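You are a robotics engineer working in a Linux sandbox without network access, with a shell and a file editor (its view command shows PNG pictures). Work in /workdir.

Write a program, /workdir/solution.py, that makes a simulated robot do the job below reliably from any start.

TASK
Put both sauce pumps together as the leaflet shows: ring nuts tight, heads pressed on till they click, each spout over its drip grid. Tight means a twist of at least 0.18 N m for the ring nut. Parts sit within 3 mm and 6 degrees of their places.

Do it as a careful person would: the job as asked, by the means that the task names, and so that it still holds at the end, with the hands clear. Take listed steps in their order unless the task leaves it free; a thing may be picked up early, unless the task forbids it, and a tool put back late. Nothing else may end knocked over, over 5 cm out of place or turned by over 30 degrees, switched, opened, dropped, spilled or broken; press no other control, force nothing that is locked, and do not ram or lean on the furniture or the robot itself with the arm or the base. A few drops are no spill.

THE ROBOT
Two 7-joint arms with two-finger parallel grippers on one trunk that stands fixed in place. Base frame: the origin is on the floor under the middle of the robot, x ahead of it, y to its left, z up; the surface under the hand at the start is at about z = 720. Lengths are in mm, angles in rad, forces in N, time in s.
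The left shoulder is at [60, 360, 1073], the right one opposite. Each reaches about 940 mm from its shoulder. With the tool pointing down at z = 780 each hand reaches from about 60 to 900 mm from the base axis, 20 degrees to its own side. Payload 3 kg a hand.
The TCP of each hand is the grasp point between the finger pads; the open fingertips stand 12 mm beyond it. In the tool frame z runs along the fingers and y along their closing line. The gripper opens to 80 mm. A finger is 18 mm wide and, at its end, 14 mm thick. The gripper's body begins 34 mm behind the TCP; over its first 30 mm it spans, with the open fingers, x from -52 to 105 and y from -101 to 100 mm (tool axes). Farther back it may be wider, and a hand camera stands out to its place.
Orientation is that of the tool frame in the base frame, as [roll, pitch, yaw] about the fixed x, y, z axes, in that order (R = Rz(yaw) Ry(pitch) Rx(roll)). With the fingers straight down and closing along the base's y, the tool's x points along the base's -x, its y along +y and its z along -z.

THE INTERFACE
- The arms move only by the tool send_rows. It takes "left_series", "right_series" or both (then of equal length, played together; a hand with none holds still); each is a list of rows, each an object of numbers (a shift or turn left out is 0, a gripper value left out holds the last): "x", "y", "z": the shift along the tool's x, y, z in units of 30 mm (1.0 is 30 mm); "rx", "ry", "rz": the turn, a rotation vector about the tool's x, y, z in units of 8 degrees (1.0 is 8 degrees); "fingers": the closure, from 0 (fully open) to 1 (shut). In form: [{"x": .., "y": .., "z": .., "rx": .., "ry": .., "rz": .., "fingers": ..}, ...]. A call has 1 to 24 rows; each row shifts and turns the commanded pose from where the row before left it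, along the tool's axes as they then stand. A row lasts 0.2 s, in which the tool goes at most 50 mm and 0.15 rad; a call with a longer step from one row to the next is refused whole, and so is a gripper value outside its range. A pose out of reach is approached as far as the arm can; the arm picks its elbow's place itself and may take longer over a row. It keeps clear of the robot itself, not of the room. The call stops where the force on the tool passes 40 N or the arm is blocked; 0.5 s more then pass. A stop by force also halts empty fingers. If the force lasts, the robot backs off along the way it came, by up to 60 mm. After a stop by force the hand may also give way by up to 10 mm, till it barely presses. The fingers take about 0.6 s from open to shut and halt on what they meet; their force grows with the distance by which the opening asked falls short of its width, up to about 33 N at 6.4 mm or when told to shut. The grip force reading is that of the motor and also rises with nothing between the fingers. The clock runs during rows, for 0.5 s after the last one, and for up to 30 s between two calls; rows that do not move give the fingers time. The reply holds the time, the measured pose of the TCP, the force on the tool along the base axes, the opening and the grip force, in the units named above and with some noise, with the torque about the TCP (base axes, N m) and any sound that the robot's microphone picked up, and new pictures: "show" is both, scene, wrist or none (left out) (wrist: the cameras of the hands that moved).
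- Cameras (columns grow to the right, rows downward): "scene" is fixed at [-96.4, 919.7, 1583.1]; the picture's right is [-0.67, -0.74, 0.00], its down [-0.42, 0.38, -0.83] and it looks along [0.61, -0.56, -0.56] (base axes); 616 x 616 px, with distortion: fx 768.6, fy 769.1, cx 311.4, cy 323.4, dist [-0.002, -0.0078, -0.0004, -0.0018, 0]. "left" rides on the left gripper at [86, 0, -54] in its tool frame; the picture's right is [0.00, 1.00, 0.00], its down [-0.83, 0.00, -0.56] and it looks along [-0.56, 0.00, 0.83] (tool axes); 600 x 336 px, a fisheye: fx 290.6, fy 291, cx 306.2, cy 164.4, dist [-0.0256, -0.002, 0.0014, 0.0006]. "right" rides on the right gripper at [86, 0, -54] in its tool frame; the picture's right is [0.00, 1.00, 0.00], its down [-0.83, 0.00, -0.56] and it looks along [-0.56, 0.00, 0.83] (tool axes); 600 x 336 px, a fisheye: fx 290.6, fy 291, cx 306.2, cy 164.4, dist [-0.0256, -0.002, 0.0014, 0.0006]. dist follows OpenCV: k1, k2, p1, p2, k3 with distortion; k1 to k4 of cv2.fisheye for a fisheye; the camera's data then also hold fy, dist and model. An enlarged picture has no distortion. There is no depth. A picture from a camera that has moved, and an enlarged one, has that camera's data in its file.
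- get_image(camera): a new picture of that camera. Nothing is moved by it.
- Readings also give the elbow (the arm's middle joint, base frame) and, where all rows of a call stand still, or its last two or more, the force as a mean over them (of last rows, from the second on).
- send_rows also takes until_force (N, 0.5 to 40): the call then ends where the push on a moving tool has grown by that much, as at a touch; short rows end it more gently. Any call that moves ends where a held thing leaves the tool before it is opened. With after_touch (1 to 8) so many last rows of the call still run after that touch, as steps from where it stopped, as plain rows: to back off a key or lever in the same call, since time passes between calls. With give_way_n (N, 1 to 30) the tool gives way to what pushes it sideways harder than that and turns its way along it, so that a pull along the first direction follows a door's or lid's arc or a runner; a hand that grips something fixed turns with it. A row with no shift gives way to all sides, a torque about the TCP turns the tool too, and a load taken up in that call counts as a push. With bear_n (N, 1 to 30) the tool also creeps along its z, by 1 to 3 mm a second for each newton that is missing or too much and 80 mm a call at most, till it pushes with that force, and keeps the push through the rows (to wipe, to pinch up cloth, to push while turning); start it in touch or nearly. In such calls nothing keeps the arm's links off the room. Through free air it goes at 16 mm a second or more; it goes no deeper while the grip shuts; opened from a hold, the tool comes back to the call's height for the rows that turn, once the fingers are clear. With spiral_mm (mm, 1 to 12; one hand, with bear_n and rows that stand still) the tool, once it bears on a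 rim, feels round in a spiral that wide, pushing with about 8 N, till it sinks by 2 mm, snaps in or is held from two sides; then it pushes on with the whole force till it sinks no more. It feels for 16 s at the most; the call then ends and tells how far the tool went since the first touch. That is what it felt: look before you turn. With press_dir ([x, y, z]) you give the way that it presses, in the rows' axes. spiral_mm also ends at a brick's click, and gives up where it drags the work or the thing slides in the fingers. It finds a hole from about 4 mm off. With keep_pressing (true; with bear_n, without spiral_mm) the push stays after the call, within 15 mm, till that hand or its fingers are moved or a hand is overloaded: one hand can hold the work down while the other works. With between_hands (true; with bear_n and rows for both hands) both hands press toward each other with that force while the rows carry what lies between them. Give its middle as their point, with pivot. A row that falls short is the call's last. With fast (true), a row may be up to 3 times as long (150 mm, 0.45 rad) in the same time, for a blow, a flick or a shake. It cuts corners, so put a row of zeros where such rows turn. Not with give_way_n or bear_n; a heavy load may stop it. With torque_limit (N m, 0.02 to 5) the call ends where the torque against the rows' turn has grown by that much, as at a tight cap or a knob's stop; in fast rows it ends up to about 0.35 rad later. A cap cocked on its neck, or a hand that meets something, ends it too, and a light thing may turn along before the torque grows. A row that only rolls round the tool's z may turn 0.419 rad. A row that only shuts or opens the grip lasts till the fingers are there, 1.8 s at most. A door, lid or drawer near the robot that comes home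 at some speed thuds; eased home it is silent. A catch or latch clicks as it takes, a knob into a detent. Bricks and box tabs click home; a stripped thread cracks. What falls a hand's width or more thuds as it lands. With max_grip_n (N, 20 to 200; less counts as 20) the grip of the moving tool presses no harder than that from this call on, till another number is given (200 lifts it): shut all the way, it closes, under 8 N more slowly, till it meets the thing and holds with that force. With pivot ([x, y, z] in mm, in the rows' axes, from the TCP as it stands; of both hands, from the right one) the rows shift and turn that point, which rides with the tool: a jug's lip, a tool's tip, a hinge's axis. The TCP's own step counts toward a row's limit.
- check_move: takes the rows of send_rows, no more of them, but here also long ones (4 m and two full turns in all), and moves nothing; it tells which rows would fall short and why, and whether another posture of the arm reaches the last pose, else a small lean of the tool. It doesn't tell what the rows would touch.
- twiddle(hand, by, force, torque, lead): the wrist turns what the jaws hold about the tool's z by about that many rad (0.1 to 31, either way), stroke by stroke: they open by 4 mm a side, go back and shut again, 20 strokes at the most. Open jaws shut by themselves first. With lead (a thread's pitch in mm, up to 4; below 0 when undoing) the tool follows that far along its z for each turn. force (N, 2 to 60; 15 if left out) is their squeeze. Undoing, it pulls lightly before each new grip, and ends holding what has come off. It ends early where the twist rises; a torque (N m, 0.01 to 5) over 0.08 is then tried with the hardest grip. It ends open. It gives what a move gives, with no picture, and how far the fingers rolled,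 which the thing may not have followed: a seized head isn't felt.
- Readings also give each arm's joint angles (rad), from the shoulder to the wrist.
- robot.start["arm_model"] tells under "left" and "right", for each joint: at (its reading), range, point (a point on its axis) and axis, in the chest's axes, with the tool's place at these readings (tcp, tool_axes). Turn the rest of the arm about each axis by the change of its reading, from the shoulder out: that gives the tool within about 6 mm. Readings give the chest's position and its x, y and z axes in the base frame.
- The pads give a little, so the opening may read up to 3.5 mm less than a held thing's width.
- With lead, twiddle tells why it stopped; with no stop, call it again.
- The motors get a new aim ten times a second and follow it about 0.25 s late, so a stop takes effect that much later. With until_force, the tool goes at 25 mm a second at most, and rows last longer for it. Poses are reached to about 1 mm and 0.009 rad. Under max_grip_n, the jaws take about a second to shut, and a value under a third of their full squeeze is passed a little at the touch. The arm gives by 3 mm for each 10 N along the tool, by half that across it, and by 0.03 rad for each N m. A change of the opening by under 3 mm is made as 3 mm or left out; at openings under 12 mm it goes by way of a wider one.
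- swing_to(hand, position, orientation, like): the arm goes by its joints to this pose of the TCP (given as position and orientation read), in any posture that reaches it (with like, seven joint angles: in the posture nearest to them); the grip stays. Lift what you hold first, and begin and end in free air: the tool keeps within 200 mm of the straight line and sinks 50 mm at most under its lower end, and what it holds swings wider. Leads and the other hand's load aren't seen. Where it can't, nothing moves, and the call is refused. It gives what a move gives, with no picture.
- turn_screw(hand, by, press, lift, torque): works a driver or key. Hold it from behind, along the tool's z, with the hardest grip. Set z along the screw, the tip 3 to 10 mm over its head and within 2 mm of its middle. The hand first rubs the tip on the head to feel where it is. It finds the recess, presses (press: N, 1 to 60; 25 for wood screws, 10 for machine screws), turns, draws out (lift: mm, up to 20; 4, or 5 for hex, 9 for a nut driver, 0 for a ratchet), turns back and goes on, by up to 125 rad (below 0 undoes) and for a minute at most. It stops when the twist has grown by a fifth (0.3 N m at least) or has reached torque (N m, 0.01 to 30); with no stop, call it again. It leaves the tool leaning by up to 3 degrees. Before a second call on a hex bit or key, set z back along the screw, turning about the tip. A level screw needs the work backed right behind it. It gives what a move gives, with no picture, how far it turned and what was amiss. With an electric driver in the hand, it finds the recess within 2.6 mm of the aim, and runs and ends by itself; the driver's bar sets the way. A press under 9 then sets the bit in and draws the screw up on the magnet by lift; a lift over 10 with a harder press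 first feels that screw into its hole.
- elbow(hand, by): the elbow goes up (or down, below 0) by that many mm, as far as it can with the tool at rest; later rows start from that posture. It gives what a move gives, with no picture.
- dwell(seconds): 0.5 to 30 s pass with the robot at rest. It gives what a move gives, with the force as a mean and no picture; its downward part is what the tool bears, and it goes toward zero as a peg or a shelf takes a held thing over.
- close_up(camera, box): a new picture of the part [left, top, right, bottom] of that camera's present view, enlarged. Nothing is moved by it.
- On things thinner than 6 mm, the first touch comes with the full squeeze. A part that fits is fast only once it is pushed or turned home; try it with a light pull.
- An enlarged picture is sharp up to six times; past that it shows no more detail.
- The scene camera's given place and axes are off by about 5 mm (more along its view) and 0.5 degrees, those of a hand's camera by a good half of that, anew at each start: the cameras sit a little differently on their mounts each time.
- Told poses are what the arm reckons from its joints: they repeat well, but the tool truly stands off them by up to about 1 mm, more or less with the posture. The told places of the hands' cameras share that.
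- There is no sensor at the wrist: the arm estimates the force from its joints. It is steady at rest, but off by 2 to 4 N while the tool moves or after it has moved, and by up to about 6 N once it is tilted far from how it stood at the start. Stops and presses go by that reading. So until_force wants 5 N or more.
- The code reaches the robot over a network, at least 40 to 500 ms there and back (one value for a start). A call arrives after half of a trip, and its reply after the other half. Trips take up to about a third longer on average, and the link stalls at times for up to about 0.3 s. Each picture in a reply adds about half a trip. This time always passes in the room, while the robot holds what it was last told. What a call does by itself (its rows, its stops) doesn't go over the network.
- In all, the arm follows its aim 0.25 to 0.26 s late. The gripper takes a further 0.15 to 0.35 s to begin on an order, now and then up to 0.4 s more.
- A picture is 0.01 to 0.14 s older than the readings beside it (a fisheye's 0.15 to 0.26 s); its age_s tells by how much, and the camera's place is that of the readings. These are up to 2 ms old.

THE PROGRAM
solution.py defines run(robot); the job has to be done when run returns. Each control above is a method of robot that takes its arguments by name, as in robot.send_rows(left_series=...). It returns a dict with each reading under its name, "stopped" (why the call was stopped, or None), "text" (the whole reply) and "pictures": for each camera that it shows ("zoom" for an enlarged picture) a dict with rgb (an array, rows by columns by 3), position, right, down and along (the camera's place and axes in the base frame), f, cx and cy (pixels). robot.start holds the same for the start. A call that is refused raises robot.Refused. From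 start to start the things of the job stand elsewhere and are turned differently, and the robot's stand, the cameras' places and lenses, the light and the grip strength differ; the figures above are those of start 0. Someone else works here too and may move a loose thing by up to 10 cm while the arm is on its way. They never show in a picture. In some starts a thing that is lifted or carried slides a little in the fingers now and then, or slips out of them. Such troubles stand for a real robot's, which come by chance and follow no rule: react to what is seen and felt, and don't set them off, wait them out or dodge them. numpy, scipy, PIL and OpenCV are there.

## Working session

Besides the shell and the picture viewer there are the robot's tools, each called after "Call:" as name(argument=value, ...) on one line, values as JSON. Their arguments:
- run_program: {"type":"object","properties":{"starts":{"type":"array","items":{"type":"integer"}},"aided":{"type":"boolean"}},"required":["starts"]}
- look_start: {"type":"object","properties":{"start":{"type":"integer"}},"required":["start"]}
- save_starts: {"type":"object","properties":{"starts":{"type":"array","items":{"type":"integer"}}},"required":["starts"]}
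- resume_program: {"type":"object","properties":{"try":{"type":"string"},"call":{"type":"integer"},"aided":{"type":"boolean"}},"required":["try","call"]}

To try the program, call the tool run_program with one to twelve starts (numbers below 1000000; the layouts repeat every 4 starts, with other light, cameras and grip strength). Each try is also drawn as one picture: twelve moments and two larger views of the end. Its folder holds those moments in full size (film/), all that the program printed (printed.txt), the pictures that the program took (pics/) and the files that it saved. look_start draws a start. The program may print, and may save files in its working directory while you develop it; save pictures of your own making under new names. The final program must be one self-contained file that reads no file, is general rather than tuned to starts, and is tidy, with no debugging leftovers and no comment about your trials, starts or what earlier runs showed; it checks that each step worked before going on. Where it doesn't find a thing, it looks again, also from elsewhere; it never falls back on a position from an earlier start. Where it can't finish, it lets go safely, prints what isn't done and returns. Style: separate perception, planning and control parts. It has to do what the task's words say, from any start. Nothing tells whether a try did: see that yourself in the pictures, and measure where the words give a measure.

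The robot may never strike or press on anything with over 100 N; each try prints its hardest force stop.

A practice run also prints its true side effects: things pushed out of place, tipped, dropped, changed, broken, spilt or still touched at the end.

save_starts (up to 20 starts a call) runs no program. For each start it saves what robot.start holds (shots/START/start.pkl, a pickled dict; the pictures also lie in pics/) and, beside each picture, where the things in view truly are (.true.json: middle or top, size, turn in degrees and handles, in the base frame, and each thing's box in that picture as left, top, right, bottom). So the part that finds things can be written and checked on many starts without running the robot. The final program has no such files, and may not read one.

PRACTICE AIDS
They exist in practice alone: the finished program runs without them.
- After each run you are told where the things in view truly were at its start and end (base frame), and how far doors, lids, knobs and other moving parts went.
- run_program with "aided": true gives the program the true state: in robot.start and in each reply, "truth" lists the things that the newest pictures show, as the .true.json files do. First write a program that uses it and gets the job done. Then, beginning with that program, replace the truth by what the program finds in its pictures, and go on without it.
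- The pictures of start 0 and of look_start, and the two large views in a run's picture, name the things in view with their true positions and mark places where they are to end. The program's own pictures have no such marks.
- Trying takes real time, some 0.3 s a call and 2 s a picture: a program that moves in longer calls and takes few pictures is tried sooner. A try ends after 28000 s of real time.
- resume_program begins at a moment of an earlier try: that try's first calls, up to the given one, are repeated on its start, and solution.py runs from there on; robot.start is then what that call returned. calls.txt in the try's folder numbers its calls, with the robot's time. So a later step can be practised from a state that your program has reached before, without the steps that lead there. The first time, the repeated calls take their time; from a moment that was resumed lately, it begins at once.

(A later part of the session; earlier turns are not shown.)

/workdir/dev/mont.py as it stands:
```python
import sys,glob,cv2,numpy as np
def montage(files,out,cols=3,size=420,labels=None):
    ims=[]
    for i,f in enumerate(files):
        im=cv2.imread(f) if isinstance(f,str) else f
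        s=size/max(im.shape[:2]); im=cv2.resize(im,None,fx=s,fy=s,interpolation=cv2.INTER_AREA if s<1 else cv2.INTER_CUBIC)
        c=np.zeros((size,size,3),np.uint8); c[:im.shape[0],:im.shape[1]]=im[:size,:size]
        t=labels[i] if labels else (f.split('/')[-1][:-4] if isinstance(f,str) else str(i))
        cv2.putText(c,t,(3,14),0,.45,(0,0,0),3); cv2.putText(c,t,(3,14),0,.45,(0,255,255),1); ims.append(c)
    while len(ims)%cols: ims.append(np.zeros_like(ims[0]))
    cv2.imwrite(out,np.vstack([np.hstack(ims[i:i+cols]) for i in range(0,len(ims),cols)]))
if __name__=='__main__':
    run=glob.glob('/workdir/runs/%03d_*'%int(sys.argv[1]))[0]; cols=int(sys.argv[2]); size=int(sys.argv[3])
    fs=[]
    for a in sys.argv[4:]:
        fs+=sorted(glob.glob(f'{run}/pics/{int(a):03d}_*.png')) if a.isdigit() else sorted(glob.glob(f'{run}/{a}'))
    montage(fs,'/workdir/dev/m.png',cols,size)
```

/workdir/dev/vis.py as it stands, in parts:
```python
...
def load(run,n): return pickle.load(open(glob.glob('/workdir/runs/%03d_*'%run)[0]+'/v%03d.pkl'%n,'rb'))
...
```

```bash
cd /workdir && cat dev/env.py dev/lib0.py dev/t6.py dev/t7.py && cat solution.py | tail -50 && cat dev/o1.txt dev/o2.txt
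```

```text
import glob,pickle,json,time,sys
for _f in sorted(glob.glob('/workdir/src/[a-y]_*.py')): exec(compile(open(_f).read(),_f,'exec'))
from mont import montage
np.set_printoptions(precision=2,suppress=True,linewidth=170)
def draw(view,bodies,others=(),scale=1,color=(0,255,0)):
    im=cv2.resize(view.rgb[...,::-1].copy(),None,fx=scale,fy=scale,interpolation=cv2.INTER_CUBIC)
    for b in bodies:
        P,T,w=view.edges(b,others,5/view.scale(b.middle))
        for u in view.project(P):
            u=(u+.5)*scale-.5; cv2.circle(im,(int(u[0]*16),int(u[1]*16)),10,color,-1,cv2.LINE_AA,4)
    return im
def truth(s): return json.load(open(glob.glob(f'/workdir/shots/{s}/pics/*scene*.true.json')[0]))['things']
def survey_views(s):
    mounts={'left':Pose(),'right':Pose()}; V=[]
    for n in (4,8,11,15,18,21,25,28,31):
        d=pickle.load(open(f'/workdir/runs/010_start{s}/v{n:03d}.pkl','rb')); h=d['cam']; st=d['state']
        tp=Pose(st[h+'_position'],Rotation.from_euler('xyz',st[h+'_orientation']).as_matrix())
        s0=pickle.load(open(f'/workdir/shots/{s}/start.pkl','rb')); lens=Pose(s0[h+'_position'],Rotation.from_euler('xyz',s0[h+'_orientation']).as_matrix()).local(s0['pictures'][h]['position'])
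        tp=tp.shifted(d['pic']['position']-tp.apply(lens)); V.append(View(d['pic'],tp,80,mounts[h]))
    return V,mounts

KINDS={k.name:k for k in [STATION]+[k for k,_ in INVENTORY]}

def layout(i):
    P,g=pickle.load(open(f'/workdir/dev/lay{i}.pkl','rb')); sc=Scene(); P=[Part(KINDS[n],Pose(p,R)) for n,p,R in P]; sc.station,sc.parts,sc.ground=P[0],P[1:],g; return sc
import numpy as np, pickle, math, time, os
from scipy.spatial.transform import Rotation as Rot
np.set_printoptions(precision=2,suppress=True,linewidth=150)
DOWN=np.diag([-1.,1,-1])
def rz(a): return Rot.from_euler('z',a,degrees=True).as_matrix()
def ry(a): return Rot.from_euler('y',a,degrees=True).as_matrix()
def rx(a): return Rot.from_euler('x',a,degrees=True).as_matrix()
def tool(yaw=0,tilt=0,roll=0): return rz(yaw)@ry(-tilt)@rx(roll)@DOWN
class Bot:
    def __init__(s,robot):
        s.r=robot; s.last=robot.start; s.n=0; s.log=[]
    def pose(s,h):
        return np.array(s.last[h+'_position'],float),Rot.from_euler('xyz',s.last[h+'_orientation']).as_matrix()
    def call(s,name,**k):
        r=getattr(s.r,name)(**k); s.n+=1
        if 'left_position' in r or 'right_position' in r: s.last={**s.last,**r}
        return r
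    def rows(s,h,p,R,step=40,turn=0.13,fingers=None,n=None):
        p0,R0=s.pose(h); p=np.array(p,float)
        rv=Rot.from_matrix(R0.T@R).as_rotvec()
        n=n or max(1,int(math.ceil(max(np.linalg.norm(p-p0)/step,np.linalg.norm(rv)/turn))))
        out=[]
        for i in range(n):
            Ri=R0@Rot.from_rotvec(rv*i/n).as_matrix()
            d=Ri.T@(p-p0)/n/30; w=np.degrees(rv/n)/8
            row=dict(x=d[0],y=d[1],z=d[2],rx=w[0],ry=w[1],rz=w[2])
            if fingers is not None: row['fingers']=fingers
            out.append({k:float(v) for k,v in row.items()})
        return out
    def move(s,h,p,R=None,step=40,fingers=None,v=True,**k):
        if R is None: R=s.pose(h)[1]
        rows=s.rows(h,p,R,step,fingers=fingers)
        for i in range(0,len(rows),24):
            r=s.call('send_rows',**{h+'_series':rows[i:i+24]},**k)
            if r['stopped']: break
        q,Q=s.pose(h)
        if v: print(s.n,'move',h,np.array(p),'err',q-np.array(p),np.degrees(Rot.from_matrix(Q@R.T).as_rotvec()),'F',r[h+'_contact_force'],'w',r[h+'_grip_width'],r['stopped'],'t',r['time'],s.extra(r))
        return r
    def extra(s,r):
        keys=('time','left_','right_','chest')
        return ' | '.join(l for l in r['text'].split('\n') if not l.startswith(keys) and 'joints allow' not in l)
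    def grip(s,h,w,**k):
        r=s.call('send_rows',**{h+'_series':[dict(fingers=float(np.clip(1-w/80,0,1)))]},**k)
        print(s.n,'grip',h,w,'->',r[h+'_grip_width'],r[h+'_grasp_force'],'F',r[h+'_contact_force'],r['stopped'],s.extra(r))
        return r
    def pic(s,cam):
        r=s.call('get_image',camera=cam); s.keep(r,cam); return r['pictures'][cam]
    def keep(s,r,cam):
        d=dict(n=s.n,cam=cam,pic=list(r['pictures'].values())[0],truth=r.get('truth'),state={k:v for k,v in s.last.items() if k not in('pictures','truth','text')})
        pickle.dump(d,open(f'v{s.n:03d}.pkl','wb'))
    def zoom(s,cam,box):
        r=s.call('close_up',camera=cam,box=[int(round(b)) for b in box]); s.keep(r,cam); return r['pictures']['zoom']
    def px(s,h,X):
        if h=='scene':
            c=s.r.start['pictures']['scene']; d=np.array(X)-c['position']; v=np.array([c['right'],c['down'],c['along']])@d
            return np.array([c['cx']+c['f']*v[0]/v[2],c['cy']+c['f']*v[1]/v[2]]),np.linalg.norm(v)/c['f']
        p,R=s.pose(h); C=p+R@[86,0,-54]; A=np.array([[0,1,0],[-.8274,0,-.5616],[-.5616,0,.8274]])@R.T
        v=A@(np.array(X)-C); r=math.hypot(v[0],v[1]); th=math.atan2(r,v[2]); td=th*(1-.0256*th*th)
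        return np.array([306+290.6*td*v[0]/r,164+290.6*td*v[1]/r]),np.linalg.norm(v)/290.6
    def zoom_at(s,h,X,size):
        u,mm=s.px(h,X); w=max(size/mm/2,50)
        W,H=(616,616) if h=='scene' else (600,336); w=min(w,H/2); u=np.clip(u,w,[W-w,H-w])
        return s.zoom(h,[u[0]-w,u[1]-w,u[0]+w,u[1]+w])
    def view(s,h,X,dist,yaw=0,tilt=0,**k):
        R=tool(yaw,tilt); al=R@[-.5616,0,.8274]
        p=np.array(X)-al*dist-R@[86,0,-54]
        return s.move(h,p,R,**k)
from env import *
s=int(sys.argv[1]); V,mounts=survey_views(s); t=time.time()
align_on_fingers(V[:3],80),align_on_fingers(V[3:],80)
sc=Scene(); sc.discover(V,[(m,Pose(m.p)) for m in mounts.values()]); print(s,[k.name for k,_ in sc.missing()],sc.height,sc.label_tint(V,1),time.time()-t)
pickle.dump(([(p.kind.name,p.pose.p,p.pose.R) for p in sc.bodies()],sc.ground),open(f'lay{s%4}.pkl','wb'))
R=Relief(sc); im=np.where(R.heights==0,0,np.clip(60+R.heights*1.5,0,255)).astype(np.uint8); cv2.imwrite(f'g{s%4}.png',im[::-1,::-1])
from env import *
class H:
    def __init__(s,st,side): s.arm=Arm(st,side); s.side=side
for L in [int(a) for a in sys.argv[1:]]:
    sc=layout(L); st=pickle.load(open(f'/workdir/shots/{L}/start.pkl','rb')); hands=[H(st,'left'),H(st,'right')]
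    steps=[(GRID,SEAT_X,11),(LID,29,85),(BARREL,29,36),(BALL,29,131),(SPRING,29,99),(PLUNGERS,29,96),(NUT,29,106),(COLLAR,29,132),(HEADS,29,155)]
    for K,x,z in steps[:5]:
        for side,tint in ((1,'red'),(-1,'yellow')):
            kind=K[tint] if isinstance(K,dict) else K
            goal=sc.station.pose@Pose((x,side*58,z),about('z',180 if K is HEADS else 0))
            part=max([p for p in sc.parts if p.kind is kind and not p.fitted],key=lambda p:side*p.pose.p[1])
            for n in range(4):
                t=time.time(); ex=[p for p in sc.parts if p.fitted and p.kind in PLUNGERS.values() and np.linalg.norm((p.pose.p-goal.p)[:2])<9]
                route=plan_move(hands,sc,part,goal,ex)
                if not route: print(L,kind.name,'NO PLAN'); break
                T=route[0]; fin=len(route)==1
                a,b=T.part.pose@T.grasp,T.goal@T.grasp
                tilt=np.degrees(np.arcsin(-T.grasp.R[2,0]))
                if not(fin and T.cost<2 and n==0): print(L,T.part.kind.name[-6:],T.hand.side[0],'c%.1f/%.1f'%(T.cost,route_cost(route)),'tilt %.0f off %.0f'%(tilt,np.linalg.norm(T.grasp.p[:2])),'yaw %.0f %.0f'%(wrap(a.yaw+180),wrap(b.yaw+180)),'slack %.0f %.0f'%tuple(T.hand.arm.slack(q.p,q.R) for q in (a,b)),'' if fin else 'SPOT %s'%T.goal.p[:2].round(),'%.1fs'%(time.time()-t))
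                T.part.pose=T.goal
                if fin: break
            part.pose=goal; part.fitted=True
            if K in(BALL,SPRING): part.pose=goal.raised(45-z)
    def grip(s,h,w,**k):
        r=s.call('send_rows',**{h+'_series':[dict(fingers=float(np.clip(1-w/80,0,1)))]},**k)
        print(s.n,'grip',h,w,'->',r[h+'_grip_width'],r[h+'_grasp_force'],'F',r[h+'_contact_force'],r['stopped'],s.extra(r))
        return r
    def pic(s,cam):
        r=s.call('get_image',camera=cam); s.keep(r,cam); return r['pictures'][cam]
    def keep(s,r,cam):
        d=dict(n=s.n,cam=cam,pic=list(r['pictures'].values())[0],truth=r.get('truth'),state={k:v for k,v in s.last.items() if k not in('pictures','truth','text')})
        pickle.dump(d,open(f'v{s.n:03d}.pkl','wb'))
    def zoom(s,cam,box):
        r=s.call('close_up',camera=cam,box=[int(round(b)) for b in box]); s.keep(r,cam); return r['pictures']['zoom']
    def px(s,h,X):
        if h=='scene':
            c=s.r.start['pictures']['scene']; d=np.array(X)-c['position']; v=np.array([c['right'],c['down'],c['along']])@d
            return np.array([c['cx']+c['f']*v[0]/v[2],c['cy']+c['f']*v[1]/v[2]]),np.linalg.norm(v)/c['f']
        p,R=s.pose(h); C=p+R@[86,0,-54]; A=np.array([[0,1,0],[-.8274,0,-.5616],[-.5616,0,.8274]])@R.T
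        v=A@(np.array(X)-C); r=math.hypot(v[0],v[1]); th=math.atan2(r,v[2]); td=th*(1-.0256*th*th)
        return np.array([306+290.6*td*v[0]/r,164+290.6*td*v[1]/r]),np.linalg.norm(v)/290.6
    def zoom_at(s,h,X,size):
        u,mm=s.px(h,X); w=max(size/mm/2,50)
        W,H=(616,616) if h=='scene' else (600,336); w=min(w,H/2); u=np.clip(u,w,[W-w,H-w])
        return s.zoom(h,[u[0]-w,u[1]-w,u[0]+w,u[1]+w])
    def view(s,h,X,dist,yaw=0,tilt=0,**k):
        R=tool(yaw,tilt); al=R@[-.5616,0,.8274]
        p=np.array(X)-al*dist-R@[86,0,-54]
        return s.move(h,p,R,**k)
def run(robot):
    b=Bot(robot); t0=time.time()
    def look(h,X,d,yaw,tilt):
        R=tool(yaw,tilt); p=np.array(X)-R@[-.5616,0,.8274]*d-R@[86,0,-54]
        s=1 if h=='left' else -1; be=math.atan2(p[1]-360*s,p[0]-60)
        r=b.call('swing_to',hand=h,position=p.tolist(),orientation=Rot.from_matrix(R).as_euler('xyz').tolist(),like=[-s*be,.4,0,1.8,0,.9,s*(math.radians(yaw)-be)])
        b.call('send_rows',**{h+'_series':[{}]}); print(h,p,b.pose(h)[0]-p,r[h+'_joint angles'])
        b.zoom(h,[138,0,474,336])
    def park(h):
        s=1 if h=='left' else -1
        b.call('swing_to',hand=h,position=[430,s*450,1060],orientation=[math.pi,0,math.pi],like=[0,0,0,2.2,0,1,0])
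    park('left')
    look('right',[740,-100,730],400,0,-10); b.pic('right')
    look('right',[770,90,750],400,30,12)
    look('right',[740,-60,730],400,-25,5)
    park('right')
    look('left',[730,30,740],400,-20,0)
    look('left',[780,190,770],350,35,18)
    look('left',[760,190,750],380,0,-14); b.pic('left')
    look('left',[780,220,770],350,-45,8)
    look('left',[750,470,730],400,0,-10)
    look('left',[750,470,730],400,28,8)
    b.zoom('left',[170,216,442,336])
    print('real',t0,time.time()-t0); print('\n'*1500)
0 p grid l c3.6/3.6 tilt 25 off 10 yaw 1 3 slack 298 208  0.7s
0 p grid l c3.4/3.4 tilt -20 off 0 yaw -71 -177 slack 96 153  0.4s
0 barrel r c0.6/14.4 tilt 15 off 0 yaw 10 40 slack 38 206 SPOT [588.  12.] 13.6s
0 lid r c9.8/9.8 tilt 35 off 7 yaw 45 53 slack 11 17  0.5s
1 p grid l c3.2/3.2 tilt 30 off 5 yaw -11 -4 slack 275 188  0.4s
1 p grid l c3.7/3.7 tilt -15 off 5 yaw 3 176 slack 122 143  0.4s
1 lid r c7.2/11.8 tilt 30 off 0 yaw 48 15 slack 16 13 SPOT [612. 284.] 1.4s
1 lid l c0.7/0.7 tilt 10 off 0 yaw -5 6 slack 264 53  0.9s
1 barrel l c8.1/8.1 tilt 50 off 7 yaw 20 -4 slack 11 151  0.4s
1 barrel r c0.8/5.3 tilt 20 off 0 yaw 10 40 slack 39 202 SPOT [592.  36.] 2.8s
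1 barrel l c0.5/0.5 tilt 10 off 0 yaw -30 -34 slack 215 55  0.8s
1 spring r c0.3/4.7 tilt 5 off 0 yaw 10 40 slack 56 135 SPOT [592.  64.] 3.8s
1 spring l c0.5/0.5 tilt 10 off 0 yaw -30 -14 slack 219 57  0.9s
2 p grid l c3.3/3.3 tilt 30 off 5 yaw -1 -14 slack 315 147  0.7s
2 p grid l c3.8/3.8 tilt 25 off 10 yaw 1 -14 slack 230 148  0.4s
2 lid l c3.4/3.4 tilt 25 off 0 yaw -34 -44 slack 18 54  1.1s
2 barrel r c1.6/19.3 tilt 30 off 0 yaw 10 20 slack 31 311 SPOT [ 596. -164.] 4.9s
2 lid r c8.7/13.7 tilt -45 off 7 yaw -164 -70 slack 14 98 SPOT [632.  64.] 1.7s
2 lid l c1.0/1.0 tilt 15 off 0 yaw -30 -44 slack 193 40  0.7s
2 spring l c5.5/5.5 tilt 35 off 7 yaw -30 -14 slack 14 98  0.7s
2 spring r c0.2/4.9 tilt 5 off 0 yaw 10 40 slack 76 144 SPOT [596.  44.] 3.8s
2 spring l c0.7/0.7 tilt 15 off 0 yaw -30 -14 slack 219 48  0.7s
3 p grid l c3.3/3.3 tilt 30 off 5 yaw 26 -6 slack 268 160  0.4s
3 p grid l c4.0/4.0 tilt -15 off 5 yaw -83 174 slack 139 118  0.3s
3 lid l c5.2/5.2 tilt 20 off 0 yaw 41 -46 slack 17 56  0.4s
3 barrel r c0.8/19.5 tilt 20 off 0 yaw 20 20 slack 38 242 SPOT [ 652. -168.] 4.9s
3 lid r c9.8/14.7 tilt -45 off 7 yaw -152 145 slack 12 137 SPOT [600.  44.] 1.5s
3 lid l c0.9/0.9 tilt 15 off 0 yaw -15 -36 slack 209 41  0.7s
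3 spring r c0.4/4.9 tilt 5 off 0 yaw 20 40 slack 48 166 SPOT [588.  16.] 4.2s
3 spring l c0.6/0.6 tilt 15 off 0 yaw -30 -6 slack 211 58  0.8s
3 spring l c4.2/4.2 tilt 40 off 4 yaw -30 -6 slack 16 102  0.6s
```

View /workdir/start0/pics/000_scene.png

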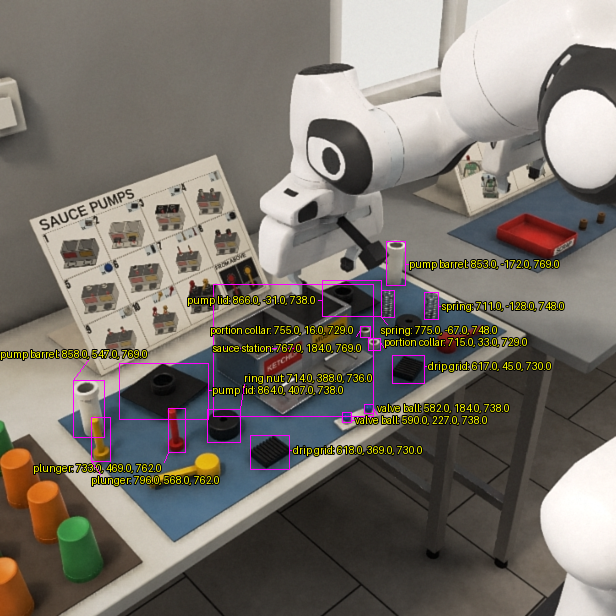

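```bash
cd /workdir && python3 - <<'E'
import pickle
s=pickle.load(open('shots/1/start.pkl','rb'))
print(s.keys()); p=s['pictures']['left']; print({k:(v if k!='rgb' else v.shape) for k,v in p.items()})
import json,glob
t=json.load(open(glob.glob('shots/1/pics/*scene*.true.json')[0]))
print(t.keys()); print(t['things'][:3] if isinstance(t['things'],list) else list(t['things'].items())[:3])
E
ls runs; sed -n 1,12p runs/010_start8/calls.txt; ls runs/010_start8 runs/010_start8/pics | head -40; grep -h "move\|grip" runs/00[68]_start0/printed.txt | head -20 | cut -c1-220
```

```text
dict_keys(['stopped', 'text', 'time', 'left_position', 'left_orientation', 'left_contact_force', 'left_moment', 'left_grip_width', 'left_grasp_force', 'left_joint angles', 'left_elbow', 'right_position', 'right_orientation', 'right_contact_force', 'right_moment', 'right_grip_width', 'right_grasp_force', 'right_joint angles', 'right_elbow', 'chest position', 'chest axes', 'pictures', 'arm_model'])
{'position': array([ 484.9,  314.7, 1110.6]), 'right': array([ 1.e-04,  1.e+00, -4.e-04]), 'down': array([8.263e-01, 2.000e-04, 5.632e-01]), 'along': array([ 5.632e-01, -4.000e-04, -8.263e-01]), 'f': 290.6, 'cx': 306.2, 'cy': 164.4, 'fy': 291.0, 'dist': array([-0.0256, -0.002 ,  0.0014,  0.0006]), 'model': 'fisheye', 'age_s': 0.24, 'rgb': (336, 600, 3)}
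dict_keys(['time_s', 'things'])
[{'name': 'sauce station', 'centre': [790.0, 208.0, 769.0], 'size': [232.0, 174.0, 92.0], 'yaw': -94.0, 'tilt': 0, 'foot_top_z': [723.0, 815.0], 'box': [196, 250, 349, 395]}, {'name': 'drip grid', 'centre': [637.0, 274.0, 730.0], 'size': [50.0, 40.0, 15.0], 'yaw': -101.0, 'tilt': 0, 'foot_top_z': [723.0, 738.0], 'box': [316, 372, 352, 404]}, {'name': 'pump lid', 'centre': [845.0, 405.0, 738.0], 'size': [110.0, 110.0, 31.0], 'yaw': -87.0, 'tilt': 0, 'foot_top_z': [723.0, 754.0], 'box': [145, 363, 235, 429]}]
002_start1
003_start0
004_start0
005_start0
006_start0
008_start0
009_start0
010_start10
010_start17
010_start3
010_start8
1 2.6 s swing_to
2 4.3 s swing_to
3 5.2 s send_rows
4 5.5 s close_up
5 5.8 s get_image
6 7.6 s swing_to
7 8.5 s send_rows
8 8.7 s close_up
9 11.0 s swing_to
10 11.9 s send_rows
11 12.1 s close_up
12 14.9 s swing_to
runs/010_start8:
calls.txt
film
film.png
pics
printed.txt
solution.py
v004.pkl
v005.pkl
v008.pkl
v011.pkl
v015.pkl
v018.pkl
v021.pkl
v022.pkl
v025.pkl
v028.pkl
v031.pkl
v032.pkl

runs/010_start8/pics:
000_left.json
000_left.png
000_right.json
000_right.png
000_scene.json
000_scene.png
005_zoom.json
005_zoom.png
006_right.json
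006_right.png
009_zoom.json
009_zoom.png
013_zoom.json
013_zoom.png
018_zoom.json
018_zoom.png
022_zoom.json
022_zoom.png
025_zoom.json
1 move left [809.12 407.   870.02] err [ 0.18  0.   -0.32] [-0.21  0.42  0.02] F [0.0, 0.1, -1.8] w 79.9 None t 3.1 
3 move left [803.12 547.   901.02] err [-0.42 -1.    0.38] [ 0.09 -0.16 -0.08] F [-3.2, 0.5, 0.2] w 79.9 None t 4.5 
5 move left [678.12 469.   894.02] err [-0.62  0.5  -0.52] [ 0.26 -0.33  0.06] F [-1.1, 0.5, 1.0] w 79.9 None t 6.1 
7 move left [659.12 388.   868.02] err [ 0.18  0.5  -0.02] [-0.09  0.07  0.2 ] F [-0.5, 2.1, 2.6] w 79.9 None t 7.4 
9 move left [605.12 480.   867.02] err [ 0.58 -0.1   0.48] [-0.32  0.13  0.01] F [0.0, 1.9, 1.1] w 79.9 None t 8.6 
11 move left [563.12 369.   862.02] err [-0.72  0.   -0.42] [ 0.2  -0.27 -0.3 ] F [-2.0, 2.6, -1.0] w 79.9 None t 9.9 
13 move left [531.12 205.   870.02] err [ 0.88  0.3  -0.62] [ 0.32  0.42 -0.18] F [-1.0, 0.6, 1.1] w 79.9 None t 11.5 
16 move left [700 200 960] err [-0.7  0.9  1.2] [-0.32 -0.    0.09] F [-1.2, 1.9, -0.2] w 79.9 None t 13.2 
17 move left [ 707.22  184.   1022.96] err [-0.42  0.1   0.54] [-0.09 -0.32  0.11] F [-0.6, 0.0, 0.3] w 79.9 None t 14.2 
21 move left [ 700  184 1000] err [ 0.2 -0.3 -1. ] [-0.03  0.17  0.21] F [-1.1, 0.8, 3.2] w 79.9 None t 15.4 
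22 move left [584.41 184.   946.54] err [-0.41  1.3  -0.44] [ 0.29 -0.21 -0.18] F [0.7, 2.8, -2.0] w 79.9 None t 16.9 
25 move left [ 600  400 1000] err [ 0.2 -0.7  0.4] [ 0.03  0.17 -0.09] F [-1.9, -0.3, 0.4] w 79.9 None t 18.9 
26 move left [591.42 469.   859.56] err [-0.02 -0.5  -0.56] [-0.08  0.16  0.15] F [-2.3, 1.5, -0.9] w 79.9 None t 21.7 
28 move left [518.42 480.   832.56] err [ 0.58 -1.   -0.46] [-0.08  0.16  0.15] F [-1.3, 1.3, -1.7] w 79.9 None t 22.9 
30 move left [716.42 547.   866.56] err [-1.02  1.2   0.54] [ 0.26 -0.18  0.09] F [-1.8, 0.4, -0.3] w 79.9 None t 25.5 
32 move left [722.42 407.   835.56] err [-0.12 -1.3   0.74] [-0.07 -0.01 -0.26] F [-0.8, 0.2, -1.7] w 79.9 None t 27.1 
34 move left [ 600  400 1000] err [ 0.4  0.5 -0.3] [-0.03 -0.11 -0.02] F [-1.6, 0.4, 2.0] w 79.9 None t 29.7 
35 move right [ 656.12 -128.    880.02] err [-0.02  0.6  -0.22] [-0.21  0.01  0.19] F [-2.1, 1.3, -0.5] w 79.9 None t 32.0 
37 move right [680.12  25.   861.02] err [ 0.08 -0.5   0.68] [0.09 0.02 0.04] F [-2.5, 0.0, -1.4] w 79.9 None t 33.6 
39 move right [ 565.12 -100.    867.02] err [0.38 2.1  0.68] [ 0.09 -0.1   0.04] F [-0.7, 0.5, -0.2] w 79.9 None t 36.0 
```

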